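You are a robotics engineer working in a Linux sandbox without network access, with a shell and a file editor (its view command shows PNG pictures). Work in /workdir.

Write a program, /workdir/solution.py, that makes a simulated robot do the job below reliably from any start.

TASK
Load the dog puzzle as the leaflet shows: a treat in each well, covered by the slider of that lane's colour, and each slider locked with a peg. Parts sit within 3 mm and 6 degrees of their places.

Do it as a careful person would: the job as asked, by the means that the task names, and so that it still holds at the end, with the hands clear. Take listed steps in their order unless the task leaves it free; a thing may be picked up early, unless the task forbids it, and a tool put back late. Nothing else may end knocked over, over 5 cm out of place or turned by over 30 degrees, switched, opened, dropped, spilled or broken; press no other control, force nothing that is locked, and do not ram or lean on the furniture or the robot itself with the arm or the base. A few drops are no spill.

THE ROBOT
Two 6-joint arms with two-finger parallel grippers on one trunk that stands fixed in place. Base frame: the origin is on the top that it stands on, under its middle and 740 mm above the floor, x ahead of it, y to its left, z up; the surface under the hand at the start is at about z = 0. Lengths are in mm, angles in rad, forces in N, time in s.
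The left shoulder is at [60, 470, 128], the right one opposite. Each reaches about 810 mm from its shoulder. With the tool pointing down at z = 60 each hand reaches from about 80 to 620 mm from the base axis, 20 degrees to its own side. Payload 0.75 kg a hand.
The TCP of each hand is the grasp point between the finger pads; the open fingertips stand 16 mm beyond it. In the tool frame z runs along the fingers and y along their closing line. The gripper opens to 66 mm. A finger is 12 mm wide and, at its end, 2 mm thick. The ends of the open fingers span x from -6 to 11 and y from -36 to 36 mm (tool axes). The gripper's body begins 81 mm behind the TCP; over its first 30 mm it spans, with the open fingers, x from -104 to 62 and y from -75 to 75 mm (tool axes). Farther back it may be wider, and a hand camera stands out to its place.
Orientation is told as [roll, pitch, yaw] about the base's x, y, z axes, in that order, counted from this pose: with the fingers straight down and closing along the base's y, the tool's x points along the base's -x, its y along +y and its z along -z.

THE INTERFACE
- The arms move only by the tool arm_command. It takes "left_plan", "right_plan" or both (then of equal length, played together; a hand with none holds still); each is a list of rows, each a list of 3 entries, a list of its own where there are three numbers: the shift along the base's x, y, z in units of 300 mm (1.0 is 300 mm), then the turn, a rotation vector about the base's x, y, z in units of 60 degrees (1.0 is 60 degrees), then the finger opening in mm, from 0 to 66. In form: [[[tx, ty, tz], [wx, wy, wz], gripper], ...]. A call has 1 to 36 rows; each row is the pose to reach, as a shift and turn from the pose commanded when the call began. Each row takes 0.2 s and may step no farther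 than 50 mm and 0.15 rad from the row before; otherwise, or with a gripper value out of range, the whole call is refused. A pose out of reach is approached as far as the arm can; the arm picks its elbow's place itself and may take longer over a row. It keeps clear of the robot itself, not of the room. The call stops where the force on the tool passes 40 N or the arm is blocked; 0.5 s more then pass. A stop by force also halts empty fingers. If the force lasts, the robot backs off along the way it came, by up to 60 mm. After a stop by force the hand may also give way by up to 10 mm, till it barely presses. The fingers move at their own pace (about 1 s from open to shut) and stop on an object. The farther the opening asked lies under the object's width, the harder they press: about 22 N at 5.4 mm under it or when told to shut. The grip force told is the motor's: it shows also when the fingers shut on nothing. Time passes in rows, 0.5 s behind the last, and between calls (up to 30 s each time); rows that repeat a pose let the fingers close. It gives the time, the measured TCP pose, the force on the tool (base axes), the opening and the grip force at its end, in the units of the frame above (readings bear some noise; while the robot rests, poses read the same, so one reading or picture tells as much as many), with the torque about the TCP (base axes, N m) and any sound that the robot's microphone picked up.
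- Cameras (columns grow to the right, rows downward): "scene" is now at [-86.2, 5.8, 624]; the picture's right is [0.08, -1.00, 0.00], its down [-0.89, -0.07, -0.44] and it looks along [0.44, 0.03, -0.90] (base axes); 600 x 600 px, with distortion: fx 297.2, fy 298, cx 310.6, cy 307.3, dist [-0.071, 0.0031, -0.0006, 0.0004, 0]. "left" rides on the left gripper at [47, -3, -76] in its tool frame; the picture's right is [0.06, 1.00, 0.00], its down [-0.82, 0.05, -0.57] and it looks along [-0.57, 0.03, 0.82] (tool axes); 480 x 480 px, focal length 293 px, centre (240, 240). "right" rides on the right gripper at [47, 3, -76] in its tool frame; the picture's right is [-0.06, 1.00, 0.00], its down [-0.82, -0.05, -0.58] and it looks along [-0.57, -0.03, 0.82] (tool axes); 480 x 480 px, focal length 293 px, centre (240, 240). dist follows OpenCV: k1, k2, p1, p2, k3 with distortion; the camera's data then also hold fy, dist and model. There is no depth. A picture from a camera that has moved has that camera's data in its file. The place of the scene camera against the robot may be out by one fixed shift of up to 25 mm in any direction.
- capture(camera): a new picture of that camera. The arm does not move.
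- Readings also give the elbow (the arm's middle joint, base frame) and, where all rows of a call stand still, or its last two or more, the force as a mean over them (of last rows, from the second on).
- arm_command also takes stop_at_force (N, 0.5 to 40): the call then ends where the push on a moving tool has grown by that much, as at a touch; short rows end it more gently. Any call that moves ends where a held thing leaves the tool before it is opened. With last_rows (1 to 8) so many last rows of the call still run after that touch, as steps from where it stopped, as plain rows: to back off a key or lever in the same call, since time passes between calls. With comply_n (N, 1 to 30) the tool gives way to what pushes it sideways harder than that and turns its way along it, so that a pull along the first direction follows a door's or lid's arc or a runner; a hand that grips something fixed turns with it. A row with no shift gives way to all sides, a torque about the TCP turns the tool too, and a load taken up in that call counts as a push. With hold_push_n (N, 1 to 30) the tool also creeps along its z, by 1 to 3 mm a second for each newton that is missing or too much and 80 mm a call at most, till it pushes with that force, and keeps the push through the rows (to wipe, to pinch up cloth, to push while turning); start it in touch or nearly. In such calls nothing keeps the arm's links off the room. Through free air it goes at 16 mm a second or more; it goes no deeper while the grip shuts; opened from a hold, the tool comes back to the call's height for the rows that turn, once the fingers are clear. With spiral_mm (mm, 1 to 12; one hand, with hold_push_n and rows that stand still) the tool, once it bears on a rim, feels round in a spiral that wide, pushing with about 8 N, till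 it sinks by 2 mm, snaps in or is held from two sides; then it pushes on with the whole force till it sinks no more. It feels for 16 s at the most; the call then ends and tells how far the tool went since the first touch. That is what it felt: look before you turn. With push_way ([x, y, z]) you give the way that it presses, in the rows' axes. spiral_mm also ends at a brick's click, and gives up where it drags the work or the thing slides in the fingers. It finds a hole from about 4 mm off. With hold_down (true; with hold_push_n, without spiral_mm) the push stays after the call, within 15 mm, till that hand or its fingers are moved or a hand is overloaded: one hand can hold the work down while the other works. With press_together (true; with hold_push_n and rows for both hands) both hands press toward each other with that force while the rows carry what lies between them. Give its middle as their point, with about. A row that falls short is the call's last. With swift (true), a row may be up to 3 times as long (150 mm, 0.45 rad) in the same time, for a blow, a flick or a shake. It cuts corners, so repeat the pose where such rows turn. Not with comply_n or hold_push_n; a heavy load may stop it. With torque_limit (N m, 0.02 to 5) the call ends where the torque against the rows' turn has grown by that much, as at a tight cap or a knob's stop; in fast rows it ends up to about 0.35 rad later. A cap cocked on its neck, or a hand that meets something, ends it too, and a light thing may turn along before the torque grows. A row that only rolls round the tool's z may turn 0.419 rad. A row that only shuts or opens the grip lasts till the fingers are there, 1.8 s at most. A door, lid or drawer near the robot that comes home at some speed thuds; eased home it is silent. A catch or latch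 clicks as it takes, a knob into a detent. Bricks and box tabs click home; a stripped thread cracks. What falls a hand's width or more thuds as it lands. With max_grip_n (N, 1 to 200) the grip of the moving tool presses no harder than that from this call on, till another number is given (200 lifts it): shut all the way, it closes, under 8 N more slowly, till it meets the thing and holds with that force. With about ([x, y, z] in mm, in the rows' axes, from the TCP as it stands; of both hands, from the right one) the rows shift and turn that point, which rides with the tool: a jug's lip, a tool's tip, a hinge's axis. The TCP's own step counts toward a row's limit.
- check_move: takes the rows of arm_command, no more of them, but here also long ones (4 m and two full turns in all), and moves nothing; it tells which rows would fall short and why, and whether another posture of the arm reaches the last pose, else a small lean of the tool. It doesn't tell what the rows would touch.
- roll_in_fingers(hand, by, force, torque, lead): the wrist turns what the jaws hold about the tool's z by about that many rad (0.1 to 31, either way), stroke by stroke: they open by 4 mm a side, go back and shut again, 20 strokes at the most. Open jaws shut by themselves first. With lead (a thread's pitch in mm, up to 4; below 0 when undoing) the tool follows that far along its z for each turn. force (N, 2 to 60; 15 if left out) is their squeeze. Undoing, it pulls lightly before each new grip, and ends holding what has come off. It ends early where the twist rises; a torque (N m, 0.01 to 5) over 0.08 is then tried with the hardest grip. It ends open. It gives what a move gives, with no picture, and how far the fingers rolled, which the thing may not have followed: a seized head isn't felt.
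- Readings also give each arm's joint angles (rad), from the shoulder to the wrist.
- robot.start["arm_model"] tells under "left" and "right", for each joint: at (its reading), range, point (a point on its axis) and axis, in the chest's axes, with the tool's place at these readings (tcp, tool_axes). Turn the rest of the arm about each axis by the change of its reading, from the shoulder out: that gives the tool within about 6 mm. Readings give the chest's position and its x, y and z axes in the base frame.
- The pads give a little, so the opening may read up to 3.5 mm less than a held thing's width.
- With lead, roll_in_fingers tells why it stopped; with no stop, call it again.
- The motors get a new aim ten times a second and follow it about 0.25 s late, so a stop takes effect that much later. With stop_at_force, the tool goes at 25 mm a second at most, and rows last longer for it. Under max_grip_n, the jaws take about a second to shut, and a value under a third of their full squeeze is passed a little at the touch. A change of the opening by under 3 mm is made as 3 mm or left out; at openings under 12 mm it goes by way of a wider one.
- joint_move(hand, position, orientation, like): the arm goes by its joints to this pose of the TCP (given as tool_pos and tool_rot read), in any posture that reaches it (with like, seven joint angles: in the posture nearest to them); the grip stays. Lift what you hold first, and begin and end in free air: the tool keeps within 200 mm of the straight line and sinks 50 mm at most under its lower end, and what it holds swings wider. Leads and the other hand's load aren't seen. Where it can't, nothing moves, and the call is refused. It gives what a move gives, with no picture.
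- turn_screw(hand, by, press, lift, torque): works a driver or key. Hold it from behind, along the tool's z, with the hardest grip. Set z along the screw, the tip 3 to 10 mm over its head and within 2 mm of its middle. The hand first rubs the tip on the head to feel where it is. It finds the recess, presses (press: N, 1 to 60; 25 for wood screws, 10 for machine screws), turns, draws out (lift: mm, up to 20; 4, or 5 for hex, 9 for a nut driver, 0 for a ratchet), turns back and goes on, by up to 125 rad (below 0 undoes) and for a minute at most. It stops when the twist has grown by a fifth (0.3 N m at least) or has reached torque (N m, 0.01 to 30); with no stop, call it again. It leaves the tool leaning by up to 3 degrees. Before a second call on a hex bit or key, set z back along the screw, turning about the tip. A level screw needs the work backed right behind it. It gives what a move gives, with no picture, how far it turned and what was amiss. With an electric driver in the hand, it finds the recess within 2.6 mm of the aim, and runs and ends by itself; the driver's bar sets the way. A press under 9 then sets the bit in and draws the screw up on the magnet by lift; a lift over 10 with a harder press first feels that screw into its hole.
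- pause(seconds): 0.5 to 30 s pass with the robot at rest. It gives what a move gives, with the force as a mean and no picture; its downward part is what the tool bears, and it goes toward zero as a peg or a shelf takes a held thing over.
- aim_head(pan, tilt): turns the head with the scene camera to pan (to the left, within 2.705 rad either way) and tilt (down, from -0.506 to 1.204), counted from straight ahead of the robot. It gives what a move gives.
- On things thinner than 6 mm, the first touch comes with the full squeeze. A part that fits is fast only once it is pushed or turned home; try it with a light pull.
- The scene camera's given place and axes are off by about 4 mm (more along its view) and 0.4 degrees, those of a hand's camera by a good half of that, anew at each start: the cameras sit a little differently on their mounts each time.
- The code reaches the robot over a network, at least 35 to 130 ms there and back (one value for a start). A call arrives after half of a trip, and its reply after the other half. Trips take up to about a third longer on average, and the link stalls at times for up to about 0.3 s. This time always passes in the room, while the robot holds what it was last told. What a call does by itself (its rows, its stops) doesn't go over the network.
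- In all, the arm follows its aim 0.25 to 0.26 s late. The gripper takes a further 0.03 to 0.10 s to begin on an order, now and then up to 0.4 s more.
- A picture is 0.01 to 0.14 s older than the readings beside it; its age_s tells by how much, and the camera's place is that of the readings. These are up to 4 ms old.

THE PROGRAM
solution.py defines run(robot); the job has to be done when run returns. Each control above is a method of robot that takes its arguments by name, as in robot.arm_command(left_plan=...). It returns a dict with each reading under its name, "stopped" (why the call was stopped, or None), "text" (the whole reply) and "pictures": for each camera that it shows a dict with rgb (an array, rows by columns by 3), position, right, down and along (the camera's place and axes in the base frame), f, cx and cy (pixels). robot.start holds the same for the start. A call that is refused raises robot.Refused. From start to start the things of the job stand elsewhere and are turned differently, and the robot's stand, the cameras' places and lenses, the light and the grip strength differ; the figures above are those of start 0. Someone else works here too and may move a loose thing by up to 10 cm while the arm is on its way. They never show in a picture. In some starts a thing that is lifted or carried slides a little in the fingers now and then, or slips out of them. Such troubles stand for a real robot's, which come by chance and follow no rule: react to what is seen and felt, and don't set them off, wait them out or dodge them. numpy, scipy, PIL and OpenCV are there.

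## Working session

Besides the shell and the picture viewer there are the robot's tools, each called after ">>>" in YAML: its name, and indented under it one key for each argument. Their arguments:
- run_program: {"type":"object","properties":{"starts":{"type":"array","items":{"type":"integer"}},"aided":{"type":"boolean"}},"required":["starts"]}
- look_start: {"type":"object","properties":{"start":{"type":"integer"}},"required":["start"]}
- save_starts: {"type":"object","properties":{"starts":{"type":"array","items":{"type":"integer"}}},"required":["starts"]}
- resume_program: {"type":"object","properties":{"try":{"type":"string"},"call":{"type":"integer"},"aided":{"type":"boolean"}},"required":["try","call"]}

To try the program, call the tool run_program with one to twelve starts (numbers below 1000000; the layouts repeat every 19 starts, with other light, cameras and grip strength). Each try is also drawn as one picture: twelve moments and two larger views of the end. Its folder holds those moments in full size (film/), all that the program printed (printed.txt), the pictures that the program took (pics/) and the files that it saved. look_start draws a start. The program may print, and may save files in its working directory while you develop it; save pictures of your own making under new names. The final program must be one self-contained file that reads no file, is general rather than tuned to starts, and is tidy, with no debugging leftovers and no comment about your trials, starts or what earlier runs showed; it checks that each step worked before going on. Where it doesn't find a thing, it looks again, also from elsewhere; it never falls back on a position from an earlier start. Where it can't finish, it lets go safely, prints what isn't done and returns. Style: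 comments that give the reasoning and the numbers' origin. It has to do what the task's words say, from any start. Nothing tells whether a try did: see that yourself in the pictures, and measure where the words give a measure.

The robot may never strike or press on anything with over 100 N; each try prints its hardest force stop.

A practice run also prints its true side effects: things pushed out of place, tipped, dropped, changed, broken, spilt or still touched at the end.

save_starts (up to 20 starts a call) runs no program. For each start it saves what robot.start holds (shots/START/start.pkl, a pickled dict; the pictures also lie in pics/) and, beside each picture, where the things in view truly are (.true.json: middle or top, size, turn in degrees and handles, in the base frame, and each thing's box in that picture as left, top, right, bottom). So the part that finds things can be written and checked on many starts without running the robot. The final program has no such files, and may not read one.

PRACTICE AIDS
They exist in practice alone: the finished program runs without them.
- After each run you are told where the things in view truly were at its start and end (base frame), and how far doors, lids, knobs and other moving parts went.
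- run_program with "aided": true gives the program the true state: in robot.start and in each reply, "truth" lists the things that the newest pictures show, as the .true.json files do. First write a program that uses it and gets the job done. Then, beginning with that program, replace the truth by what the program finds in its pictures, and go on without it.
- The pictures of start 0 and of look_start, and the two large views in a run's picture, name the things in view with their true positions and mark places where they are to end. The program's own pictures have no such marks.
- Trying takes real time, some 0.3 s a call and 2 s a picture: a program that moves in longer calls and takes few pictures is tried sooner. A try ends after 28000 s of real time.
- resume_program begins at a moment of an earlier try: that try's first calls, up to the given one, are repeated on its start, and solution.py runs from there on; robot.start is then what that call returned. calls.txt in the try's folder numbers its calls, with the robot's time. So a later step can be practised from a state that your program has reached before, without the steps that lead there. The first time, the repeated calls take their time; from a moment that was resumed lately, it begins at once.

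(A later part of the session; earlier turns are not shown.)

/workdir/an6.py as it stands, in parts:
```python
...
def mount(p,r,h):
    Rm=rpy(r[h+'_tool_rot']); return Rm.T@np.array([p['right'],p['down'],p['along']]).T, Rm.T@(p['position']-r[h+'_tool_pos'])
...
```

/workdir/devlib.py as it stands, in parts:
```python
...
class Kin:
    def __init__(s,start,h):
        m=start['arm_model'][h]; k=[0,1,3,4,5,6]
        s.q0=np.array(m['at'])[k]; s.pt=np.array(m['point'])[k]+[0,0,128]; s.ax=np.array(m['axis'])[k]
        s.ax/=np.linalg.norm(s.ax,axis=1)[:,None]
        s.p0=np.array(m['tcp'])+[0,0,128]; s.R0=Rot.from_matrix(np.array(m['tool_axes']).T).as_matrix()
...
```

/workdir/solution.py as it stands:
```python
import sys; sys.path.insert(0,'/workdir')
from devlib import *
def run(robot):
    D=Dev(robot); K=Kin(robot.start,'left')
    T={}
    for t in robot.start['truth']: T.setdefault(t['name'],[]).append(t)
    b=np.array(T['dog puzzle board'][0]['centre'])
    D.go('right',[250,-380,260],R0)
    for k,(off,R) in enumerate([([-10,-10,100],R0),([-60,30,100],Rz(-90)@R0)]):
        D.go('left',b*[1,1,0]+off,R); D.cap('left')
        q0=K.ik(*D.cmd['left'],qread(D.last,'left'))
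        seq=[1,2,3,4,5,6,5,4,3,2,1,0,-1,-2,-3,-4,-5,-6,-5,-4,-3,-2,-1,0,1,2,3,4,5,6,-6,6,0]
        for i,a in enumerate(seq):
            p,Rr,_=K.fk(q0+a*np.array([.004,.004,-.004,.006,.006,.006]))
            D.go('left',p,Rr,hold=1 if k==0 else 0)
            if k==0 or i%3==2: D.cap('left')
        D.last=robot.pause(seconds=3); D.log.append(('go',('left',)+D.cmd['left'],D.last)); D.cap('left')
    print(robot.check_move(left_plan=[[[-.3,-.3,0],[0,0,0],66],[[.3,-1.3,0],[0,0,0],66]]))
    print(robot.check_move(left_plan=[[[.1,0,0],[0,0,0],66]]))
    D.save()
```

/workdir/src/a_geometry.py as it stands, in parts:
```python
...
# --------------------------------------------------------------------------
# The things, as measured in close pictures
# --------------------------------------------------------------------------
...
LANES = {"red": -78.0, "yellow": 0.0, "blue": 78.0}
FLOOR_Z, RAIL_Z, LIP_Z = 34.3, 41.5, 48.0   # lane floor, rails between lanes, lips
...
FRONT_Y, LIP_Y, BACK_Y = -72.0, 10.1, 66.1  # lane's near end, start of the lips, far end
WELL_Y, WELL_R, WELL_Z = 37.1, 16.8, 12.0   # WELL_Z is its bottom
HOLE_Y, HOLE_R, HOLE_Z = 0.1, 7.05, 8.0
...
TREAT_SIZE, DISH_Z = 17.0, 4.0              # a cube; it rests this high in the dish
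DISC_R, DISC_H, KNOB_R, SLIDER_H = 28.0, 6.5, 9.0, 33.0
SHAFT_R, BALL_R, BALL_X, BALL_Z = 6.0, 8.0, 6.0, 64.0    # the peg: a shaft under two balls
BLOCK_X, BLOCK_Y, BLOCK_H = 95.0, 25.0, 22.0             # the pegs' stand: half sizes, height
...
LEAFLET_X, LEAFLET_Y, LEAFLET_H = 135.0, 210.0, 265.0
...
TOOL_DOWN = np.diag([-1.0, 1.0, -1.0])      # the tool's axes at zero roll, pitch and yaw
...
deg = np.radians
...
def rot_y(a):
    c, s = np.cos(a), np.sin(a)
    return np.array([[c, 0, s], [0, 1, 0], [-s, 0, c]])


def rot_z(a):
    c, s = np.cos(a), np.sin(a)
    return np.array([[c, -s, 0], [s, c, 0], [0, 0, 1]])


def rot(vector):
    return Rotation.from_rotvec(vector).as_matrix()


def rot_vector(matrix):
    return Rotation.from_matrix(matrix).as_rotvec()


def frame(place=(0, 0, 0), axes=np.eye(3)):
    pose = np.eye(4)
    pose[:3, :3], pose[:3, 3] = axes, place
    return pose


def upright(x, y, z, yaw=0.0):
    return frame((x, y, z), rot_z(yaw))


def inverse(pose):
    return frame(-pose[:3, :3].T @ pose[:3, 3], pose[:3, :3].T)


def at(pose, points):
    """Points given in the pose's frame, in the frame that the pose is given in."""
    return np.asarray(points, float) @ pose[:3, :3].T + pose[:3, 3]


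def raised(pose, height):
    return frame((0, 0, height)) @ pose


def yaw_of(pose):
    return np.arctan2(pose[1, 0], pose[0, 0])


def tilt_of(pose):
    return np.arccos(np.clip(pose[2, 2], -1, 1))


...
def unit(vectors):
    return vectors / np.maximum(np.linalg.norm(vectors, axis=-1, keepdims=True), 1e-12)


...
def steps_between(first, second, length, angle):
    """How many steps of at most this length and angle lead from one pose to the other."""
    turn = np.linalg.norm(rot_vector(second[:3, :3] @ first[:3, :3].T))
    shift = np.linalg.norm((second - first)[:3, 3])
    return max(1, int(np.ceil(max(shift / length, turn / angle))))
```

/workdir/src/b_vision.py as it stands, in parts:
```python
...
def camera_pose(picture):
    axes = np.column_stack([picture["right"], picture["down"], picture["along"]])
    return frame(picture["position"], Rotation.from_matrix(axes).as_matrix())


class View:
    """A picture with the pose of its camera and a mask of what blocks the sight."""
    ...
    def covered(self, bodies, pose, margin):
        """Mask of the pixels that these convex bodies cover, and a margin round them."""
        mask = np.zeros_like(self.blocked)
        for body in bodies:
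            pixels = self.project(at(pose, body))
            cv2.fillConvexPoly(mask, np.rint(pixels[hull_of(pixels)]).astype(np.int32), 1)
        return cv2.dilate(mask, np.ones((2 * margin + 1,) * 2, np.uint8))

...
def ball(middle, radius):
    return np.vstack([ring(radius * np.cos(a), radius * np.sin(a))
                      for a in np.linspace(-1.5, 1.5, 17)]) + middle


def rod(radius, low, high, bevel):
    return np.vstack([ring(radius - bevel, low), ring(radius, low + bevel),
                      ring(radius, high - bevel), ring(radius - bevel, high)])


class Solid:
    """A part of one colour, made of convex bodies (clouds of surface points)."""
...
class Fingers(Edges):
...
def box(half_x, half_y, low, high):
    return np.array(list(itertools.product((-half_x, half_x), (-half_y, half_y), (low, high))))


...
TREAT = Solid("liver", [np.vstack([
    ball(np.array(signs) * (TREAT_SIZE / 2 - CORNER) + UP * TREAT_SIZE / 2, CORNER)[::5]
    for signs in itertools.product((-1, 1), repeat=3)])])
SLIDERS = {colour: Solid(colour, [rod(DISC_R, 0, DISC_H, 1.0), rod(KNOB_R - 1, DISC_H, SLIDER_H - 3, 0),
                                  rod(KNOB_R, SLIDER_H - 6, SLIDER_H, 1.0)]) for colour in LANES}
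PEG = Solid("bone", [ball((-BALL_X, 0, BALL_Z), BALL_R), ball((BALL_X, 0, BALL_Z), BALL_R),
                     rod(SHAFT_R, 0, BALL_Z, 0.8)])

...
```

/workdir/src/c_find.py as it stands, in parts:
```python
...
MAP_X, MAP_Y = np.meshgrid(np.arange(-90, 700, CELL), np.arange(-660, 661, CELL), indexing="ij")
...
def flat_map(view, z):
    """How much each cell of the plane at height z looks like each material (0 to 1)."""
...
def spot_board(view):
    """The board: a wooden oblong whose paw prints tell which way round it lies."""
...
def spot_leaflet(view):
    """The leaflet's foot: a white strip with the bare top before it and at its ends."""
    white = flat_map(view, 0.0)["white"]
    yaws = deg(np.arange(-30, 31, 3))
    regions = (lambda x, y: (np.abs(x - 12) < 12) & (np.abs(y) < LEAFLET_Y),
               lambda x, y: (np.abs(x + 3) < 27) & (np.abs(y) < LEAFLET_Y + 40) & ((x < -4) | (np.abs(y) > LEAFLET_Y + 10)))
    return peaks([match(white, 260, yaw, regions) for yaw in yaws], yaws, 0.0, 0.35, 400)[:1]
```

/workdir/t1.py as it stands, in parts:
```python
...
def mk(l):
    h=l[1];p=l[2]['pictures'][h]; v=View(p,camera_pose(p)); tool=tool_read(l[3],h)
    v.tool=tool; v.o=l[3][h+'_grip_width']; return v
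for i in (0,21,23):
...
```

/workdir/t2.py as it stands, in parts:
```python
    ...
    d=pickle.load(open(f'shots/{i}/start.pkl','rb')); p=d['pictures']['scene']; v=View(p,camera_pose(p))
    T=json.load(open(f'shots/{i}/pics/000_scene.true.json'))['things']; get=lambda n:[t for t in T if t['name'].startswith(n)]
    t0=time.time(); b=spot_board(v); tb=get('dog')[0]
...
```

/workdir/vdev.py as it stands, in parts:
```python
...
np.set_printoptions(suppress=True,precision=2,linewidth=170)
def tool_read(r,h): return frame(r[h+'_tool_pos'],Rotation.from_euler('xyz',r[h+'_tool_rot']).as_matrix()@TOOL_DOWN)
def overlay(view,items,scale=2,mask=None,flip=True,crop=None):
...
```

```bash
cd /workdir && python3 - <<'EOF'
p='src/c_find.py'; s=open(p).read()
s=s.replace('''    white = flat_map(view, 0.0)["white"]
    yaws = deg(np.arange(-30''','''    white = flat_map(view, 0.0)["white"] * (MAP_X > 150)    # nearer, the pale floor shows past the top's edge
    yaws = deg(np.arange(-30''')
open(p,'w').write(s)
import json,numpy as np
for i in range(19):
    T=json.load(open(f'shots/{i}/pics/000_scene.true.json'))['things']
    S=[t for t in T if 'slider' in t['name']]; P=[t for t in T if 'pot' in t['name']]; L=[t for t in T if 'leaf' in t['name']][0]
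    B=[t for t in T if t['name'].startswith('dog')][0]; K=[t for t in T if t['name'].startswith('peg b')][0]
    print(i,'board',B['centre'][:2],'S',[tuple(int(v) for v in s['centre'][:2]) for s in S],'plant',[(p['name'][7:],p['centre'][:2],p['size']) for p in P],'leaf foot',L['centre'][0]-96,L['centre'][1],'block',K['centre'][:2],set(t['name'] for t in T)-{'dog puzzle board','liver treat','red slider','yellow slider','blue slider','bone peg','peg block','leaflet','treat dish'}-{p['name'] for p in P})
EOF
cat > src/d_arm.py <<'EOF'
# --------------------------------------------------------------------------
# The arms.  Joints: waist, shoulder, elbow, forearm roll, wrist pitch, tool roll.
# --------------------------------------------------------------------------
UPPER_ARM, FOREARM, HAND = np.array([59.55, 0.0, 300.0]), 300.0, 199.7     # links, from arm_model
REACH = 592.0           # shoulder to wrist; the arm is stretched at 606
ROLL_LIMIT = 2.85       # the tool roll's range is 3.05; its zero may be off by 0.15
# A joint comes to rest short of its command: by its friction against the way it
# came, and by its sag under the arm's weight.  Both were measured by small moves
# to and fro.  The sag is in rad for each mm of level lever to the TCP.
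FRICTION = np.array([2.0, 12.5, 7.0, 2.5, 4.0, 2.5]) / 1000
SAG = np.array([0.0, 21.0, 13.0, 6.0, 6.0, 0.0]) / 1000 / 500
OPEN = 66.0
PARK_X, PARK_Z = 280.0, 240.0               # before its shoulder an arm hides nothing on the top


class Setback(Exception):
    """A step did not work out; the hands are to withdraw before it is tried afresh."""


class Arm:
    """One arm with its camera.  Its methods take and give true poses of the tool."""

    def __init__(self, robot, side):
        self.robot, self.side = robot, side
        start = robot.start
        self.shoulder = np.add(start["chest position"], start["arm_model"][side]["point"][1])
        self.zero_errors = np.zeros(6)      # true joint angles less the read ones
        self.extra_lag = np.zeros(6)        # what FRICTION and SAG leave unexplained; learnt on the way
        self.order = OPEN                   # the opening last asked for
        self.read(start)
        self.told_mount = inverse(self.forward(self.joints)) @ camera_pose(start["pictures"][side])
        self.mount = self.told_mount        # the camera's pose in the tool frame
        # Rows count from the last command, which the robot never tells: it has to be tracked.
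        self.command = self.joints + 0.6 * self.sag(self.joints)

    def forward(self, joints):
        upper = rot_z(joints[0]) @ rot_y(joints[1])
        fore = upper @ rot_y(joints[2])
        tool = fore @ rot_z(joints[3]) @ rot_y(joints[4]) @ rot_z(joints[5])
        return frame(self.shoulder + upper @ UPPER_ARM + FOREARM * fore[:, 2] + HAND * tool[:, 2], tool)

    def wrist(self, pose):
        return pose[:3, 3] - HAND * pose[:3, 2] - self.shoulder

    def backward(self, pose):
        """Joint angles for a pose, with the elbow up."""
        wrist = self.wrist(pose)
        span, upper, knee = np.linalg.norm(wrist), np.linalg.norm(UPPER_ARM), np.arctan2(*UPPER_ARM[::2])
        bend = np.arccos(np.clip((span ** 2 - upper ** 2 - FOREARM ** 2) / (2 * upper * FOREARM), -1, 1))
        waist = np.arctan2(wrist[1], wrist[0])
        slope = np.arccos(wrist[2] / span) - np.arctan2(FOREARM * np.sin(bend), upper + FOREARM * np.cos(bend))
        rest = (rot_z(waist) @ rot_y(slope + bend)).T @ pose[:3, :3]
        return np.array([waist, slope - knee, bend + knee, np.arctan2(rest[1, 2], rest[0, 2]),
                         np.arccos(rest[2, 2]), np.arctan2(rest[2, 1], -rest[2, 0])])

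    def sag(self, joints):
        heights = np.array([self.forward(joints + step)[2, 3] for step in np.eye(6) * 1e-4])
        return SAG * (heights - self.forward(joints)[2, 3]) / 1e-4

    def reaches(self, pose):
        return 190 < np.linalg.norm(self.wrist(pose)) <= REACH and abs(self.backward(pose)[5]) < ROLL_LIMIT

    def leant_into_reach(self, pose, pivot=None):
        """The pose, tipped about the TCP or the pivot just so far that the arm is long enough."""
        pivot = pose[:3, 3] if pivot is None else pivot
        tip = rot(deg(1) * unit(np.cross(self.wrist(pose), UP)))
        for _ in range(50):
            if np.linalg.norm(self.wrist(pose)) <= REACH:
                break
            pose = frame(pivot - tip @ pivot, tip) @ pose
        return pose

    def hanging(self, place, roll=0.0):
        """Fingers down at this place; at no roll the camera is on the shoulder's side."""
        x, y, _ = np.subtract(place, self.shoulder)
        return frame(place, rot_z(np.arctan2(y, x) + roll) @ TOOL_DOWN)

    @property
    def pose(self):
        return self.forward(self.joints + self.zero_errors)

    def read(self, reply):
        axes = Rotation.from_euler("xyz", reply[self.side + "_tool_rot"]).as_matrix() @ TOOL_DOWN
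        self.joints = self.backward(frame(reply[self.side + "_tool_pos"], axes))
        self.opening = reply[self.side + "_grip_width"]

    def look(self):
        picture = self.robot.capture(camera=self.side)["pictures"][self.side]
        self.joints = self.backward(camera_pose(picture) @ inverse(self.told_mount))
        view = View(picture, self.pose @ self.mount)
        view.blocked = view.covered(Fingers(self.opening).bodies, self.pose, 3)
        return view

    def send(self, commands, **limits):
        """Play commands (joint angles), one row each."""
        origin = self.forward(self.command)
        rows = [[((pose - origin)[:3, 3] / 300).tolist(),
                 (rot_vector(pose[:3, :3] @ origin[:3, :3].T) / deg(60)).tolist(), float(self.order)]
                for pose in map(self.forward, commands)]
        reply = self.robot.arm_command(**{self.side + "_plan": rows}, **limits)
        self.read(reply)
        self.command = commands[-1]
        astray = np.linalg.norm((self.forward(self.command) - self.forward(self.joints))[:3, 3]) > 45
        if reply["stopped"] or astray:      # the robot has then set its command to where the tool is
            self.command = self.joints
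            raise Setback(f"the {self.side} arm was stopped: {reply['stopped'] or 'it fell short'}")

    def follow(self, path):
        """Go through these poses, commanding each joint ahead by the lag that it will have."""
        last, commands = self.joints, []
        lag = self.command - self.joints - self.sag(self.joints) - self.extra_lag
        drag = np.clip(lag / FRICTION, -1, 1)
        for pose in path:
            wanted = self.backward(pose) - self.zero_errors
            drag = np.clip(drag + (wanted - last) / 0.0005, -1, 1)
            commands.append(wanted + self.sag(wanted) + self.extra_lag + FRICTION * drag)
            last = wanted
        # A call of 14 rows turns by under 2 rad, where rotation vectors still differ about as turns do.
        for first in range(0, len(commands), 14):
            self.send(commands[first:first + 14])
        return last - self.joints

    def move(self, goal, step=35.0):
        """Go straight to the goal.  The turn follows the joints, so it never winds past their ends."""
        start = self.pose
        first, last = self.backward(start), self.backward(goal)
        count = max(steps_between(start, goal, step, 0.1), int(np.ceil(np.abs(last - first).max() / 0.1)))
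        path = [frame(start[:3, 3] + share * (goal - start)[:3, 3],
                      self.forward(first + share * (last - first))[:3, :3])
                for share in np.arange(1, count) / count]
        return self.follow([self.leant_into_reach(pose) for pose in path] + [goal])

    def settle(self, goal, tolerance, point=(0, 0, 0), step=35.0):
        """Go to the goal through free air and correct until the point (tool frame) is within tolerance."""
        for _ in range(5):
            missing = self.move(goal, step)
            self.extra_lag = np.clip(self.extra_lag + 0.6 * missing, -0.03, 0.03)
            if np.linalg.norm(at(self.pose, point) - at(goal, point)) < tolerance:
                break

    def travel(self, goal, height):
        """Go to the goal by way of this height of the TCP, over all that stands on the top."""
        start = self.pose
        if start[2, 3] < height - 8:
            self.move(self.leant_into_reach(raised(start, height - start[2, 3])))
        if goal[2, 3] < height - 8:
            self.settle(self.leant_into_reach(raised(goal, height - goal[2, 3])), 6.0)
        self.settle(self.leant_into_reach(goal), 3.0)

    def grip(self, opening, force=200.0):
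        self.order = opening
        self.send([self.command] * 3, max_grip_n=force)

    def park(self):
        goal = self.hanging((PARK_X, self.shoulder[1], PARK_Z))
        if gap(self.pose, goal) > 30:
            self.move(self.leant_into_reach(raised(self.pose, max(170 - self.pose[2, 3], 0))))
            self.move(goal)


EOF
cat > src/e_job.py <<'EOF'
# --------------------------------------------------------------------------
# Calibration
# --------------------------------------------------------------------------
BOARD_MARKS = np.array([(x, y, FLOOR_Z) for x in LANES.values() for y in (-50.0, 0.0, 50.0)])


def measure_mount(arm, view):
    """The camera sits some mm off its told place; the fingers in its picture show how far."""
    view.blocked = np.zeros_like(view.blocked)
    pose, share = fit(view, Fingers(arm.opening), arm.pose, (3, 3, 3, 1e-4, 1e-4, 1e-4), 14, arm.pose[:3, :3])
    if share < 0.6:
        raise Setback(f"the {arm.side} fingers are not clear in the picture")
    return inverse(pose) @ view.pose


def sight_board_roughly(view, guess, slack):
    """The board, where the camera may point `slack` rad off its reading."""
    eye, axis = view.pose[:3, 3], view.pose[:3, 2]
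    fits = []
    for twist in np.arange(-2, 3) * slack * 0.6:
        turn = rot(twist * axis)
        fits.append(fit(view, BOARD, frame(eye - turn @ eye, turn) @ guess, (15, 15, 15) + (slack,) * 3,
                        int(12 + 330 * slack), pivot=at(inverse(guess), eye)))
    pose = max(fits, key=lambda found: found[1])[0]
    pose, share = fit(view, BOARD, pose, (10, 10, 10, 0.05, 0.05, 0.05))
    if share < 0.5:
        raise Setback("the board is not where it was")
    return pose


def solve_zero_errors(arms, sightings, board):
    """The joints' zero errors, and the board's pose, on which all sightings of the board agree.

    A sighting is an arm, its read joint angles and the board's pose in its camera's frame.
    """
    # Spread of the unknowns: zero errors as the wrists' 2 to 6 degrees suggest; the
    # board's x, y and yaw as far as the scene camera may be out; it lies on z = 0.
    spread = np.array([0.015, 0.015, 0.015, 0.06, 0.06, 0.06] * len(arms) + [15, 15, 0.5, 0.01])

    def unpack(scaled):
        values = scaled * spread
        return dict(zip(arms, values[:-4].reshape(-1, 6))), upright(*(values[-4:] + (*board[:2, 3], 0, yaw_of(board))))

    def misfit(scaled):
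        errors, pose = unpack(scaled)
        return np.concatenate([
            (at(arm.forward(joints + errors[arm]) @ arm.mount @ seen, BOARD_MARKS) - at(pose, BOARD_MARKS)).ravel()
            for arm, joints, seen in sightings])

    best = least_squares(lambda scaled: np.r_[misfit(scaled) / 1.5, scaled], np.zeros(len(spread))).x
    return (*unpack(best), np.sqrt(np.mean(misfit(best) ** 2)))


class Job:
    def __init__(self, robot):
        self.robot = robot
        self.arms = [Arm(robot, side) for side in ("left", "right")]
        self.scene_shift = np.zeros(3)
        self.board = None

    def scene(self):
        for arm in self.arms:
            arm.park()
        picture = self.robot.capture(camera="scene")["pictures"]["scene"]
        return View(picture, frame(self.scene_shift) @ camera_pose(picture))

    def calibrate(self):
        seen_from_head = spot_board(self.scene())[0]
        board, sightings = seen_from_head, []
        for arm in self.arms:
            middle = np.r_[board[:2, 3], FLOOR_Z]
            for count, (roll, distance) in enumerate(((0, 260), (0.9, 220), (-0.9, 220), (0, 190))):
                goal = arm.hanging(middle, roll)
                goal[:3, 3] = middle - goal[:3, :3] @ at(arm.mount, (0, -0.1 * distance, distance))
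                arm.travel(arm.leant_into_reach(goal, middle), 130)
                view = arm.look()
                pose = sight_board_roughly(view, board, 0.03 if count else 0.1)
                seen = inverse(view.pose) @ pose
                if count == 0:
                    arm.mount = measure_mount(arm, view)
                sightings.append((arm, arm.joints, seen))
                errors, board, misfit = solve_zero_errors(self.arms, sightings, seen_from_head)
                for each in self.arms:
                    each.zero_errors = errors[each]
                print(arm.side, misfit, errors[arm].round(3), board[:3, 3], np.degrees(yaw_of(board)))
            arm.park()
        self.board = board
        self.scene_shift = self.scene_shift + (board - seen_from_head)[:3, 3]


def run(robot):
    job = Job(robot)
    job.calibrate()
    arm = job.arms[0]
    for r in (590, 596, 600, 602, 604, 605.5):
        goal = arm.hanging((60 + r, 470, 128 - HAND + 150))
        goal[0, 3] = 60 + np.sqrt(r * r - 150 * 150)
        o = arm.forward(arm.command)
        print(r, robot.check_move(left_plan=[[((goal - o)[:3, 3] / 300).tolist(), (rot_vector(goal[:3, :3] @ o[:3, :3].T) / deg(60)).tolist(), 66]])["text"])
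EOF
cat > devwrap.py <<'EOF'

# ===== development wrapper (not part of the final program) =====
_run, _fit, _follow = run, fit, Arm.follow
_LOG = []
class _Recorder:
    def __init__(s, robot):
        s._r, s.start, s.Refused = robot, robot.start, robot.Refused
        _LOG.append(('start', {}, robot.start))
    def __getattr__(s, name):
        def call(**kw):
            try:
                reply = getattr(s._r, name)(**kw)
            except s.Refused as e:
                _LOG.append((name, kw, ('refused', str(e)))); raise
            _LOG.append((name, kw, reply))
            return reply
        return call
def run(robot):
    import pickle, traceback
    np.set_printoptions(suppress=True, precision=2, linewidth=170)
    try:
        _run(_Recorder(robot))
    except Exception:
        traceback.print_exc()
    pickle.dump(_LOG, open('log.pkl', 'wb'))
EOF
cat > build.sh <<'EOF'
#!/bin/sh
cd /workdir
cat src/*.py > solution.py
[ "$1" = final ] || cat devwrap.py >> solution.py
python3 -c "import ast;ast.parse(open('solution.py').read())" && wc -l solution.py
EOF
chmod +x build.sh; ./build.sh
cat > t4.py <<'EOF'
from vdev import *
class R: pass
r=R(); r.start=pickle.load(open('shots/0/start.pkl','rb'))
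for h in('left','right'):
    a=Arm(r,h); print(a.joints.round(3).tolist(),r.start[h+'_joint angles'],abs(a.forward(a.joints)-tool_read(r.start,h)).max(),a.mount[:3,3],a.sag(a.joints)*1000,(a.forward(a.command)-a.pose)[:3,3])
    g=a.hanging((500,0,100),.5); print(np.linalg.norm(a.wrist(g)),a.leant_into_reach(g),a.backward(a.leant_into_reach(g)))
EOF
python3 t4.py
```

```text
0 board [226.0, -19.0] S [(337, -312), (378, -218), (191, -258)] plant [] leaf foot 445.0 -6.0 block [263.0, 263.0] set()
1 board [225.0, -24.0] S [(348, -407), (310, -179), (306, -300)] plant [('coleus', [650.0, -569.0], [148.0, 147.0, 240.0])] leaf foot 498.0 -10.0 block [337.0, 180.0] set()
2 board [330.0, 101.0] S [(315, -308), (344, -186), (171, -75)] plant [] leaf foot 486.0 209.0 block [377.0, 375.0] set()
3 board [271.0, 53.0] S [(594, -257), (482, -159), (238, -215)] plant [] leaf foot 514.0 131.0 block [370.0, 314.0] set()
4 board [241.0, 104.0] S [(438, -288), (406, -93), (231, -128)] plant [] leaf foot 514.0 50.0 block [437.0, 397.0] set()
5 board [235.0, 27.0] S [(379, -360), (325, -214), (210, -211)] plant [] leaf foot 465.0 73.0 block [362.0, 281.0] set()
6 board [146.0, -27.0] S [(197, -416), (370, -80), (194, -231)] plant [] leaf foot 458.0 -26.0 block [379.0, 314.0] set()
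7 board [300.0, 55.0] S [(416, -255), (391, -111), (123, -107)] plant [] leaf foot 487.0 94.0 block [381.0, 298.0] set()
8 board [245.0, 58.0] S [(214, -304), (378, -128), (164, -164)] plant [] leaf foot 536.0 -23.0 block [456.0, 290.0] set()
9 board [218.0, 27.0] S [(408, -326), (417, -228), (183, -210)] plant [] leaf foot 500.0 92.0 block [397.0, 345.0] set()
10 board [273.0, -3.0] S [(465, -384), (332, -166), (157, -308)] plant [('coleus', [650.0, -519.0], [148.0, 147.0, 240.0])] leaf foot 451.0 7.0 block [403.0, 281.0] set()
11 board [316.0, 86.0] S [(284, -396), (372, -159), (182, -251)] plant [] leaf foot 504.0 91.0 block [413.0, 377.0] set()
12 board [289.0, -59.0] S [(419, -442), (466, -276), (281, -239)] plant [] leaf foot 529.0 22.0 block [336.0, 236.0] set()
13 board [235.0, 94.0] S [(517, -272), (348, -53), (226, -102)] plant [] leaf foot 468.0 102.0 block [396.0, 327.0] set()
14 board [273.0, 52.0] S [(269, -330), (408, -197), (190, -157)] plant [] leaf foot 504.0 118.0 block [417.0, 362.0] set()
15 board [235.0, -17.0] S [(370, -440), (457, -194), (263, -253)] plant [('coleus', [600.0, -519.0], [148.0, 147.0, 240.0])] leaf foot 466.0 81.0 block [353.0, 305.0] set()
16 board [264.0, -1.0] S [(405, -342), (468, -153), (315, -237)] plant [] leaf foot 498.0 125.0 block [356.0, 362.0] set()
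17 board [223.0, 23.0] S [(291, -323), (225, -185), (126, -313)] plant [] leaf foot 453.0 79.0 block [357.0, 288.0] set()
18 board [236.0, 32.0] S [(357, -312), (312, -159), (167, -265)] plant [] leaf foot 487.0 27.0 block [466.0, 360.0] set()
843 solution.py
[-0.898, 0.232, 1.276, 0.001, 1.648, -0.893] [0.897, 0.232, 0.0, 1.276, 0.0, 1.649, 0.89] 5.684341886080802e-14 [ 46.47  -2.82 -76.02] [  0.   -17.79  -7.71   0.     0.04   0.  ] [-0.15  0.19  5.89]
666.2976662123318 [[ -0.91   0.34   0.26 500.  ]
 [  0.27   0.92  -0.27   0.  ]
 [ -0.33  -0.18  -0.93 100.  ]
 [  0.     0.     0.     1.  ]] [-0.82  0.88  0.65  0.    1.23 -0.5 ]
[0.871, 0.091, 1.286, 0.001, 1.78, 0.868] [0.871, 0.093, 0.0, 1.285, 0.0, 1.78, 0.866] 1.1368683772161603e-13 [ 47.42   1.74 -75.11] [  0.   -15.87  -7.57   0.     0.04   0.  ] [-0.54 -0.64  4.92]
666.1565731868146 [[ -0.21  -0.94   0.26 500.  ]
 [ -0.92   0.28   0.27   0.  ]
 [ -0.33  -0.18  -0.93 100.  ]
 [  0.     0.     0.     1.  ]] [ 0.82  0.88  0.65  0.    1.23 -0.5 ]
```

>>> run_program:
  starts: [2,6,12,13]
  aided: true

```text
start 2: the program ran to its end; ended at 51 s after 37 calls; force stops 0; side effects: none; picture: runs/006_start2/film.png
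truly, at the start (base frame, mm): dog puzzle board middle [330.0, 101.0, 24.0], turned 77.0 degrees; liver treat middle [241.0, 477.0, 13.0], turned -99.0 degrees; red slider middle [315.0, -308.0, 17.0], turned 40.0 degrees; bone peg middle [371.0, 440.0, 41.0], turned 5.0 degrees; liver treat middle [247.0, 417.0, 13.0], turned -79.0 degrees; yellow slider middle [344.0, -186.0, 17.0], turned 49.0 degrees; bone peg middle [377.0, 375.0, 41.0], turned 5.0 degrees; liver treat middle [253.0, 358.0, 13.0], turned -59.0 degrees; blue slider middle [171.0, -75.0, 17.0], turned -84.0 degrees; bone peg middle [383.0, 310.0, 41.0], turned 5.0 degrees; peg block middle [377.0, 375.0, 11.0], turned -85.0 degrees; treat dish middle [247.0, 417.0, 5.0], turned -84.0 degrees; leaflet middle [582.0, 209.0, 133.0], turned -86.0 degrees
truly, at the end (base frame, mm): dog puzzle board middle [330.0, 101.0, 24.0], turned 77.0 degrees; liver treat middle [241.0, 477.0, 13.0], turned -99.0 degrees; red slider middle [315.0, -308.0, 17.0], turned 40.0 degrees; bone peg middle [371.0, 440.0, 41.0], turned 5.0 degrees; liver treat middle [247.0, 417.0, 13.0], turned -79.0 degrees; yellow slider middle [344.0, -186.0, 17.0], turned 49.0 degrees; bone peg middle [377.0, 375.0, 41.0], turned 5.0 degrees; liver treat middle [253.0, 358.0, 13.0], turned -59.0 degrees; blue slider middle [171.0, -75.0, 17.0], turned -84.0 degrees; bone peg middle [383.0, 310.0, 41.0], turned 5.0 degrees; treat dish middle [247.0, 417.0, 5.0], turned -84.0 degrees; peg block middle [377.0, 375.0, 11.0], turned -85.0 degrees; potted coleus middle [650.0, -419.0, 136.0], turned -90.0 degrees; leaflet middle [582.0, 209.0, 133.0], turned -86.0 degrees
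left 0.07007359386753534 [-0.   -0.    0.    0.04 -0.    0.04] [333.3  106.41   0.  ] 77.52421198225561
left 0.22728285263917836 [ 0.    0.   -0.    0.04 -0.    0.05] [336.02 106.64   0.02] 77.39865845777624
left 0.21225950705597382 [ 0.    0.   -0.01  0.04 -0.01  0.05] [337.79 105.88   0.  ] 77.35196677139332
left 0.2232494965378001 [ 0.    0.   -0.    0.04 -0.01  0.05] [337.96 105.85  -0.01] 77.35999391897471
right 0.2496392223540911 [-0.01  0.   -0.   -0.   -0.01  0.02] [334.32 102.64  -0.04] 76.93904762279243
right 0.25376297552165206 [-0.01  0.   -0.01  0.01 -0.    0.02] [333.72 102.08  -0.04] 76.88935324678262
right 0.3753390212387579 [-0.01  0.01 -0.01  0.    0.    0.02] [334.21 102.01  -0.05] 76.98748759571997
right 0.3671695465437348 [-0.01  0.01 -0.01  0.    0.    0.02] [334.16 101.87  -0.06] 76.9861815851807
590 every row is in reach
596 every row is in reach
600 every row is in reach
602 every row is in reach
604 every row is in reach
605.5 every row is in reach

start 6: the program ran to its end; ended at 50 s after 38 calls; force stops 0; side effects: none; picture: runs/006_start6/film.png
truly, at the start (base frame, mm): dog puzzle board middle [146.0, -27.0, 24.0], turned -88.0 degrees; liver treat middle [245.0, 382.0, 13.0], turned -94.0 degrees; red slider middle [197.0, -416.0, 17.0], turned 104.0 degrees; bone peg middle [395.0, 377.0, 41.0], turned -14.0 degrees; liver treat middle [257.0, 323.0, 13.0], turned -74.0 degrees; yellow slider middle [370.0, -80.0, 17.0], turned 4.0 degrees; bone peg middle [379.0, 314.0, 41.0], turned -14.0 degrees; liver treat middle [269.0, 264.0, 13.0], turned -54.0 degrees; blue slider middle [194.0, -231.0, 17.0], turned -171.0 degrees; bone peg middle [362.0, 251.0, 41.0], turned -14.0 degrees; leaflet middle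 [554.0, -26.0, 133.0], turned -92.0 degrees; peg block middle [379.0, 314.0, 11.0], turned -104.0 degrees; treat dish middle [257.0, 323.0, 5.0], turned -79.0 degrees
truly, at the end (base frame, mm): dog puzzle board middle [146.0, -27.0, 24.0], turned -88.0 degrees; liver treat middle [245.0, 382.0, 13.0], turned -94.0 degrees; red slider middle [197.0, -416.0, 17.0], turned 104.0 degrees; bone peg middle [395.0, 377.0, 41.0], turned -14.0 degrees; liver treat middle [257.0, 323.0, 13.0], turned -74.0 degrees; yellow slider middle [370.0, -80.0, 17.0], turned 4.0 degrees; bone peg middle [379.0, 314.0, 41.0], turned -14.0 degrees; liver treat middle [269.0, 264.0, 13.0], turned -54.0 degrees; blue slider middle [194.0, -231.0, 17.0], turned -171.0 degrees; bone peg middle [362.0, 251.0, 41.0], turned -14.0 degrees; treat dish middle [257.0, 323.0, 5.0], turned -79.0 degrees; peg block middle [379.0, 314.0, 11.0], turned -104.0 degrees; potted coleus middle [600.0, -519.0, 136.0], turned -90.0 degrees
left 0.03795527600033007 [-0.   -0.    0.    0.    0.04  0.02] [137.35 -26.37  -0.  ] -87.4358642025814
left 0.14670710181143826 [ 0.01 -0.    0.01  0.    0.04  0.04] [139.91 -25.33   0.01] -87.69653210904985
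left 0.30539720673862336 [ 0.01 -0.    0.01  0.01  0.04  0.04] [142.3  -24.67  -0.  ] -87.75370849767216
left 0.28479197306879395 [ 0.01 -0.    0.01  0.01  0.04  0.04] [142.43 -24.75   0.02] -87.75571406323824
right 0.25754825321354113 [ 0.01 -0.    0.    0.05 -0.03  0.04] [145.06 -24.19   0.03] -87.5100183713166
right 0.3396768644089429 [-0.01 -0.   -0.    0.05 -0.03  0.02] [146.63 -23.14   0.05] -87.30745155991895
right 0.3619872858368203 [-0.    0.   -0.01  0.05 -0.03  0.03] [147.25 -22.25   0.05] -87.27157931944608
right 0.34583587107348024 [-0.    0.   -0.01  0.05 -0.03  0.03] [147.34 -22.23   0.03] -87.26381017717507
590 every row is in reach
596 every row is in reach
600 every row is in reach
602 every row is in reach
604 every row is in reach
605.5 every row is in reach

start 12: the program ran to its end; ended at 50 s after 37 calls; force stops 0; side effects: none; picture: runs/006_start12/film.png
truly, at the start (base frame, mm): dog puzzle board middle [289.0, -59.0, 24.0], turned -13.0 degrees; liver treat middle [179.0, 241.0, 13.0], turned -89.0 degrees; red slider middle [419.0, -442.0, 17.0], turned 153.0 degrees; bone peg middle [361.0, 296.0, 41.0], turned -23.0 degrees; liver treat middle [196.0, 183.0, 13.0], turned -69.0 degrees; yellow slider middle [466.0, -276.0, 17.0], turned -133.0 degrees; bone peg middle [336.0, 236.0, 41.0], turned -23.0 degrees; liver treat middle [213.0, 126.0, 13.0], turned -49.0 degrees; blue slider middle [281.0, -239.0, 17.0], turned -39.0 degrees; bone peg middle [311.0, 176.0, 41.0], turned -23.0 degrees; peg block middle [336.0, 236.0, 11.0], turned -113.0 degrees; treat dish middle [196.0, 183.0, 5.0], turned -74.0 degrees; leaflet middle [625.0, 22.0, 133.0], turned -92.0 degrees
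truly, at the end (base frame, mm): dog puzzle board middle [289.0, -59.0, 24.0], turned -13.0 degrees; liver treat middle [179.0, 241.0, 13.0], turned -89.0 degrees; red slider middle [419.0, -442.0, 17.0], turned 153.0 degrees; bone peg middle [361.0, 296.0, 41.0], turned -23.0 degrees; liver treat middle [196.0, 183.0, 13.0], turned -69.0 degrees; yellow slider middle [466.0, -276.0, 17.0], turned -133.0 degrees; bone peg middle [336.0, 236.0, 41.0], turned -23.0 degrees; liver treat middle [213.0, 126.0, 13.0], turned -49.0 degrees; blue slider middle [281.0, -239.0, 17.0], turned -39.0 degrees; bone peg middle [311.0, 176.0, 41.0], turned -23.0 degrees; peg block middle [336.0, 236.0, 11.0], turned -113.0 degrees; treat dish middle [196.0, 183.0, 5.0], turned -74.0 degrees; potted coleus middle [650.0, -569.0, 136.0], turned -90.0 degrees
left 0.015952796459353286 [-0.   -0.   -0.   -0.01 -0.03  0.02] [292.01 -61.2   -0.  ] -12.658384949545365
left 0.229949215993088 [-0.   -0.   -0.   -0.01 -0.02  0.01] [291.8  -59.96   0.  ] -12.645925210675557
left 0.3468288674640312 [-0.   -0.   -0.01 -0.01 -0.02  0.01] [291.49 -58.55   0.02] -12.603909654819521
left 0.32425445219569105 [-0.   -0.   -0.01 -0.01 -0.02  0.01] [291.49 -58.73   0.04] -12.612717649830993
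right 0.2936823786248396 [ 0.    0.   -0.   -0.01 -0.01  0.05] [291.51 -58.9    0.03] -12.579162074154334
right 0.2914301581064976 [ 0.01 -0.    0.   -0.02 -0.    0.07] [288.46 -60.29   0.05] -12.899212881402459
right 0.35056927115048725 [ 0.01 -0.01  0.01 -0.01 -0.    0.06] [287.79 -61.19   0.04] -12.825048940567253
right 0.36752736021564086 [ 0.01 -0.    0.01 -0.01 -0.    0.06] [287.78 -61.21   0.08] -12.816516439706005
590 every row is in reach
596 every row is in reach
600 every row is in reach
602 every row is in reach
604 every row is in reach
605.5 every row is in reach

start 13: the program ran to its end; ended at 48 s after 36 calls; force stops 0; side effects: none; picture: runs/006_start13/film.png
truly, at the start (base frame, mm): dog puzzle board middle [235.0, 94.0, 24.0], turned -4.0 degrees; liver treat middle [259.0, 412.0, 13.0], turned -90.0 degrees; red slider middle [517.0, -272.0, 17.0], turned 73.0 degrees; bone peg middle [400.0, 392.0, 41.0], turned -4.0 degrees; liver treat middle [274.0, 354.0, 13.0], turned -70.0 degrees; yellow slider middle [348.0, -53.0, 17.0], turned -100.0 degrees; bone peg middle [396.0, 327.0, 41.0], turned -4.0 degrees; liver treat middle [289.0, 296.0, 13.0], turned -50.0 degrees; blue slider middle [226.0, -102.0, 17.0], turned 142.0 degrees; bone peg middle [392.0, 263.0, 41.0], turned -4.0 degrees; leaflet middle [564.0, 102.0, 133.0], turned -84.0 degrees; peg block middle [396.0, 327.0, 11.0], turned -94.0 degrees; treat dish middle [274.0, 354.0, 5.0], turned -75.0 degrees
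truly, at the end (base frame, mm): dog puzzle board middle [235.0, 94.0, 24.0], turned -4.0 degrees; liver treat middle [259.0, 412.0, 13.0], turned -90.0 degrees; red slider middle [517.0, -272.0, 17.0], turned 73.0 degrees; bone peg middle [400.0, 392.0, 41.0], turned -4.0 degrees; liver treat middle [274.0, 354.0, 13.0], turned -70.0 degrees; yellow slider middle [348.0, -53.0, 17.0], turned -100.0 degrees; bone peg middle [396.0, 327.0, 41.0], turned -4.0 degrees; liver treat middle [289.0, 296.0, 13.0], turned -50.0 degrees; blue slider middle [226.0, -102.0, 17.0], turned 142.0 degrees; bone peg middle [392.0, 263.0, 41.0], turned -4.0 degrees; treat dish middle [274.0, 354.0, 5.0], turned -75.0 degrees; peg block middle [396.0, 327.0, 11.0], turned -94.0 degrees; potted coleus middle [650.0, -469.0, 136.0], turned -90.0 degrees
left 0.033100215250772655 [-0.   -0.   -0.   -0.06 -0.02 -0.01] [233.    86.85  -0.  ] -4.231003994016797
left 0.2948253131979884 [ 0.01 -0.01  0.   -0.07 -0.02  0.01] [233.36  89.08  -0.  ] -4.47025039674991
left 0.3325690189260481 [ 0.01 -0.01  0.01 -0.06 -0.02  0.01] [234.13  90.94  -0.02] -4.514852295278131
left 0.31726529840677437 [ 0.01 -0.01  0.01 -0.06 -0.02  0.01] [234.11  91.16   0.  ] -4.518008236340885
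right 0.29093286174476896 [ 0.01  0.    0.   -0.03 -0.01  0.02] [234.91  91.24   0.  ] -4.423984695566565
right 0.2977405350796705 [ 0.02 -0.    0.01 -0.04 -0.01  0.04] [231.91  89.95   0.02] -4.884925665903786
right 0.2834521560828879 [ 0.02  0.    0.   -0.03 -0.    0.04] [231.13  90.57   0.03] -5.061739235337843
right 0.2965321321122813 [ 0.02 -0.    0.   -0.03 -0.01  0.04] [231.23  90.81   0.02] -5.057558257179513
590 every row is in reach
596 every row is in reach
600 every row is in reach
602 every row is in reach
604 every row is in reach
605.5 every row is in reach
```

```bash
cd /workdir && python3 - <<'EOF'
s=open('src/e_job.py').read()
cal=s[:s.index('class Job:')]
open('src/e_calibration.py','w').write(cal)
import os; os.remove('src/e_job.py')
p='src/d_arm.py'; s=open(p).read(); s=s.replace('REACH = 592.0 ','REACH = 595.0 '); open(p,'w').write(s)
p='src/b_vision.py'; s=open(p).read()
s=s.replace('''PEG = Solid("bone", [ball((-BALL_X, 0, BALL_Z), BALL_R), ball((BALL_X, 0, BALL_Z), BALL_R),
                     rod(SHAFT_R, 0, BALL_Z, 0.8)])''','''HEAD = [ball((-BALL_X, 0, BALL_Z), BALL_R), ball((BALL_X, 0, BALL_Z), BALL_R)]
PEG = Solid("bone", HEAD + [rod(SHAFT_R, 0, BALL_Z, 0.8)])
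SUNK_PEG = Solid("bone", HEAD + [rod(SHAFT_R, FLOOR_Z - HOLE_Z, BALL_Z, 0)])       # what shows of it in a hole''')
open(p,'w').write(s)
p='src/a_geometry.py'; s=open(p).read()
s=s.replace('SHAFT_R, BALL_R, BALL_X, BALL_Z = 6.0,','SHAFT_R, BALL_R, BALL_X, BALL_Z = 6.5,')
open(p,'w').write(s)
EOF
cat > src/f_plan.py <<'EOF'
# --------------------------------------------------------------------------
# The parts, and how to hold them
# --------------------------------------------------------------------------
def turns(angles):
    return [upright(0, 0, 0, deg(angle)) for angle in angles]


class Part:
    """What there is to know about the part that goes into a lane."""

    def __init__(self, lane):
        self.lane, self.x = lane, LANES[lane]
        self.name = f"{self.kind} in the {lane} lane"

    def holds(self):
        """Poses of the tool in the part's frame, each with its cost: a lean gains reach but spoils the view."""
        for sideways, ahead in self.leans:
            yield (frame(self.grip_point, rot(deg([sideways, ahead, 0])) @ TOOL_DOWN) @ frame(-np.array(self.pad)),
                   (np.hypot(1.5 * sideways, ahead) / 8) ** 2)


class Treat(Part):
    """Held by the very fingertips, as the fingers grow too thick for the well farther up."""
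    kind, shape, standing_shape = "treat", TREAT, TREAT
    grip_point, pad, width, gape, force = (0, 0, 13.0), (3.0, 0, 11.0), TREAT_SIZE, 36.0, 4.5
    leans = [(0, ahead) for ahead in (0, -5, 5, -10, 10)]
    pick_turns, put_turns = turns((0, 90, 180, 270)), turns((0, 90, 180, 270))
    slack = (4, 4, 0.5, 0.003, 0.003, 0.2)  # how a standing one may differ from the first guess

    def __init__(self, lane):
        super().__init__(lane)
        self.stations = [upright(self.x, WELL_Y, WELL_Z)]


class Slider(Part):
    """Held by its knob with the fingers before and behind it, so that one can push it along the lane."""
    kind = "slider"
    grip_point, pad, width, gape, force = (0, 0, 26.0), (1.5, 0, 0.0), 2 * KNOB_R, 40.0, 200.0
    leans = [(0, ahead) for ahead in (0, -6, 6, -12, 12, -18, 18)]
    pick_turns = turns(range(0, 360, 15))
    put_turns = turns(half + skew for half in (0, 180) for skew in (0, -15, 15, -30, 30))
    slack = (4, 4, 0.5, 0.003, 0.003, 1e-4)

    def __init__(self, lane):
        super().__init__(lane)
        self.shape = self.standing_shape = SLIDERS[lane]
        # It goes in midway between the lane's near end and the lips, and is home at the far end.
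        self.stations = [upright(self.x, y, FLOOR_Z) for y in ((FRONT_Y + LIP_Y) / 2 + 4, BACK_Y - DISC_R)]


class Peg(Part):
    """Held across both balls of its head, which fixes its turn."""
    kind, shape, standing_shape = "peg", PEG, SUNK_PEG
    grip_point, pad, width, gape, force = (0, 0, BALL_Z), (1.5, 0, 4.0), 2 * BALL_R, 34.0, 200.0
    leans = list(itertools.product((0, -4, 4, -8, 8), (0, -5, 5, -10, 10, -15, 15)))
    pick_turns, put_turns = turns((0, 180)), turns((0, 180))
    slack = (4, 4, 0.5, 0.02, 0.02, 0.1)

    def __init__(self, lane):
        super().__init__(lane)
        self.stations = [upright(self.x, HOLE_Y, HOLE_Z)]


HOVER = 36.0            # over a grip: the fingertips are then clear of the part, and a peg is out of its hole
POLE_R = 45.0           # the head's pole stands at the base frame's origin
GRIPPER_BODY = box(83, 75, -111, -81) - (21, 0, 0)


def pose_cost(arm, pose, leaflet):
    """How awkward it is to work at this pose of the tool; inf where the arm cannot."""
    if not (arm.reaches(pose) and arm.reaches(raised(pose, HOVER))):
        return np.inf
    corners = at(pose, GRIPPER_BODY)
    room = np.hypot(*corners[:, :2].T).min() - POLE_R
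    if leaflet is not None:
        x, y, z = at(inverse(leaflet), corners).T
        room = min(room, np.maximum(z * LEAFLET_X / LEAFLET_H - x, np.abs(y) - LEAFLET_Y).min())
    return (arm.backward(pose)[5] / 2) ** 2 + (max(35 - room, 0) / 10) ** 2


def best_turn(arm, hold, poses, options, leaflet):
    """The cost and the best of the part's turns, for bringing it to all of these poses."""
    costs = [max(pose_cost(arm, pose @ turn @ hold, leaflet) for pose in poses) for turn in options]
    return min(costs), options[int(np.argmin(costs))]


def plan_carry(arms, part, source, targets, put_turns, leaflet):
    """The cheapest way from the source to the targets: cost, arm, hold, turn at the source, turn at the targets."""
    best = (np.inf, None, None, None, None)
    for arm, (hold, cost) in itertools.product(arms, part.holds()):
        if cost < best[0]:
            pick_cost, pick_turn = best_turn(arm, hold, [source], part.pick_turns, leaflet)
            put_cost, put_turn = best_turn(arm, hold, targets, put_turns, leaflet)
            if cost + pick_cost + put_cost < best[0]:
                best = (cost + pick_cost + put_cost, arm, hold, pick_turn, put_turn)
    return best


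EOF
cat > t5.py <<'EOF'
from vdev import *
import time
class R: pass
for i in range(19):
    r=R(); r.start=pickle.load(open(f'shots/{i}/start.pkl','rb')); arms=[Arm(r,h) for h in('left','right')]
    T=json.load(open(f'shots/{i}/pics/000_scene.true.json'))['things']; get=lambda n:[t for t in T if t['name'].startswith(n)]
    P=lambda t:upright(*t['centre'][:2],t['foot_top_z'][0],deg(t['yaw']))
    B=P(get('dog')[0]); tl=get('leaflet')[0]; lf=upright(*tl['centre'][:2],0,deg(tl['yaw']+90))@frame((-96,0,0))
    s='%2d'%i; t0=time.time()
    for K in (Treat,Slider,Peg):
        s+=' |'
        for k,lane in enumerate(LANES):
            part=K(lane); src=P({Treat:get('liver')[k],Slider:get(lane)[0],Peg:get('bone')[k]}[K])
            c,a,h,t1,t2=plan_carry(arms,part,src,[B@x for x in part.stations],part.put_turns,lf)
            s+=' %4.1f'%c+(' %s%2.0f'%(a.side[0],180-np.degrees(tilt_of(h))) if a else '    ')
    print(s,'%.1fs'%(time.time()-t0))
EOF
python3 t5.py
```

```text
 0 |  1.9 l 5  0.1 l 0  0.2 l 0 |  0.2 r 0  0.4 r 0  0.5 r 0 |  0.2 l 0  0.3 l 0  0.4 l 0 0.1s
 1 |  0.0 l 0  0.0 l 0  0.1 l 0 |  0.5 r 0  0.1 r 0  0.1 r 0 |  0.5 l 0  0.4 l 0  0.4 l 0 0.1s
 2 |  0.1 l 0  0.2 l 0  0.2 l 0 |  0.0 r 0  inf      0.1 l 0 |  0.1 l 0  0.2 l 0  0.3 l 0 0.1s
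 3 |  0.0 l 0  0.0 l 0  0.1 l 0 |  0.0 r 0  0.6 r 6  inf     |  0.5 l 0  0.6 l 0  0.7 l 0 0.1s
 4 |  0.0 l 0  0.1 l 0  0.1 l 0 |  inf      5.1 r18  0.0 r 0 |  0.6 l 0  0.5 l 0  1.0 l 5 0.1s
 5 |  0.1 l 0  0.1 l 0  0.1 l 0 |  2.4 r12  0.1 r 0  0.2 r 0 |  0.2 l 0  0.2 l 0  0.2 l 0 0.1s
 6 |  0.0 l 0  0.1 l 0  0.4 l 5 |  0.7 r 6  0.1 r 0  0.0 r 0 |  0.0 l 0  0.2 l 0  0.4 l 5 0.0s
 7 |  0.2 l 0  0.0 l 0  0.0 l 0 |  inf      2.3 r12  0.1 r 0 |  0.3 l 0  0.4 l 0  0.5 l 0 0.1s
 8 |  0.2 l 0  0.1 l 0  0.2 l 0 |  inf      0.0 r 0  0.0 r 0 |  0.1 l 0  0.1 l 0  0.1 l 0 0.1s
 9 |  0.2 l 0  0.2 l 0  0.1 l 0 |  0.7 r 6  0.2 r 0  0.3 r 0 |  1.2 l 6  0.1 l 0  0.1 l 0 0.1s
10 |  0.0 l 0  0.1 l 0  0.0 l 0 |  0.6 r 6  0.0 r 0  0.1 r 0 |  0.4 l 0  1.0 l 5  1.2 l 5 0.1s
11 |  0.1 l 0  0.2 l 0  0.1 l 0 |  inf      inf      inf     |  0.2 l 0  0.3 l 0  0.4 l 0 0.1s
12 |  0.1 l 0  0.1 l 0  1.8 l10 |  0.2 r 0  0.2 r 0  0.1 r 0 |  0.3 l 0  0.8 l 4  inf     0.1s
13 |  0.1 l 0  0.2 l 0  0.1 l 0 |  inf      0.7 l 6  0.6 l 6 |  0.8 l 5  0.3 l 0  0.8 l 5 0.1s
14 |  0.1 l 0  0.2 l 0  0.1 l 0 |  3.3 r12  5.3 r18  5.1 l18 |  0.3 l 0  0.2 l 0  0.1 l 0 0.1s
15 |  0.4 l 5  0.1 l 0  0.6 l 5 |  0.0 r 0  0.0 r 0  0.0 r 0 |  0.4 l 0  0.3 l 0  0.3 l 0 0.1s
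16 |  2.7 l10  0.1 l 0  0.2 l 0 |  0.3 r 0  0.3 r 0  0.2 r 0 |  0.5 l 5  0.1 l 0  0.1 l 0 0.1s
17 |  0.2 l 0  0.1 l 0  0.0 l 0 |  0.1 r 0  0.2 r 0  0.4 r 0 |  0.3 l 0  0.4 l 0  0.5 l 0 0.1s
18 |  0.1 l 0  0.1 l 0  0.1 l 0 |  0.2 r 0  0.1 r 0  2.4 r12 |  0.4 l 0  0.4 l 0  2.4 l 0 0.1s
```

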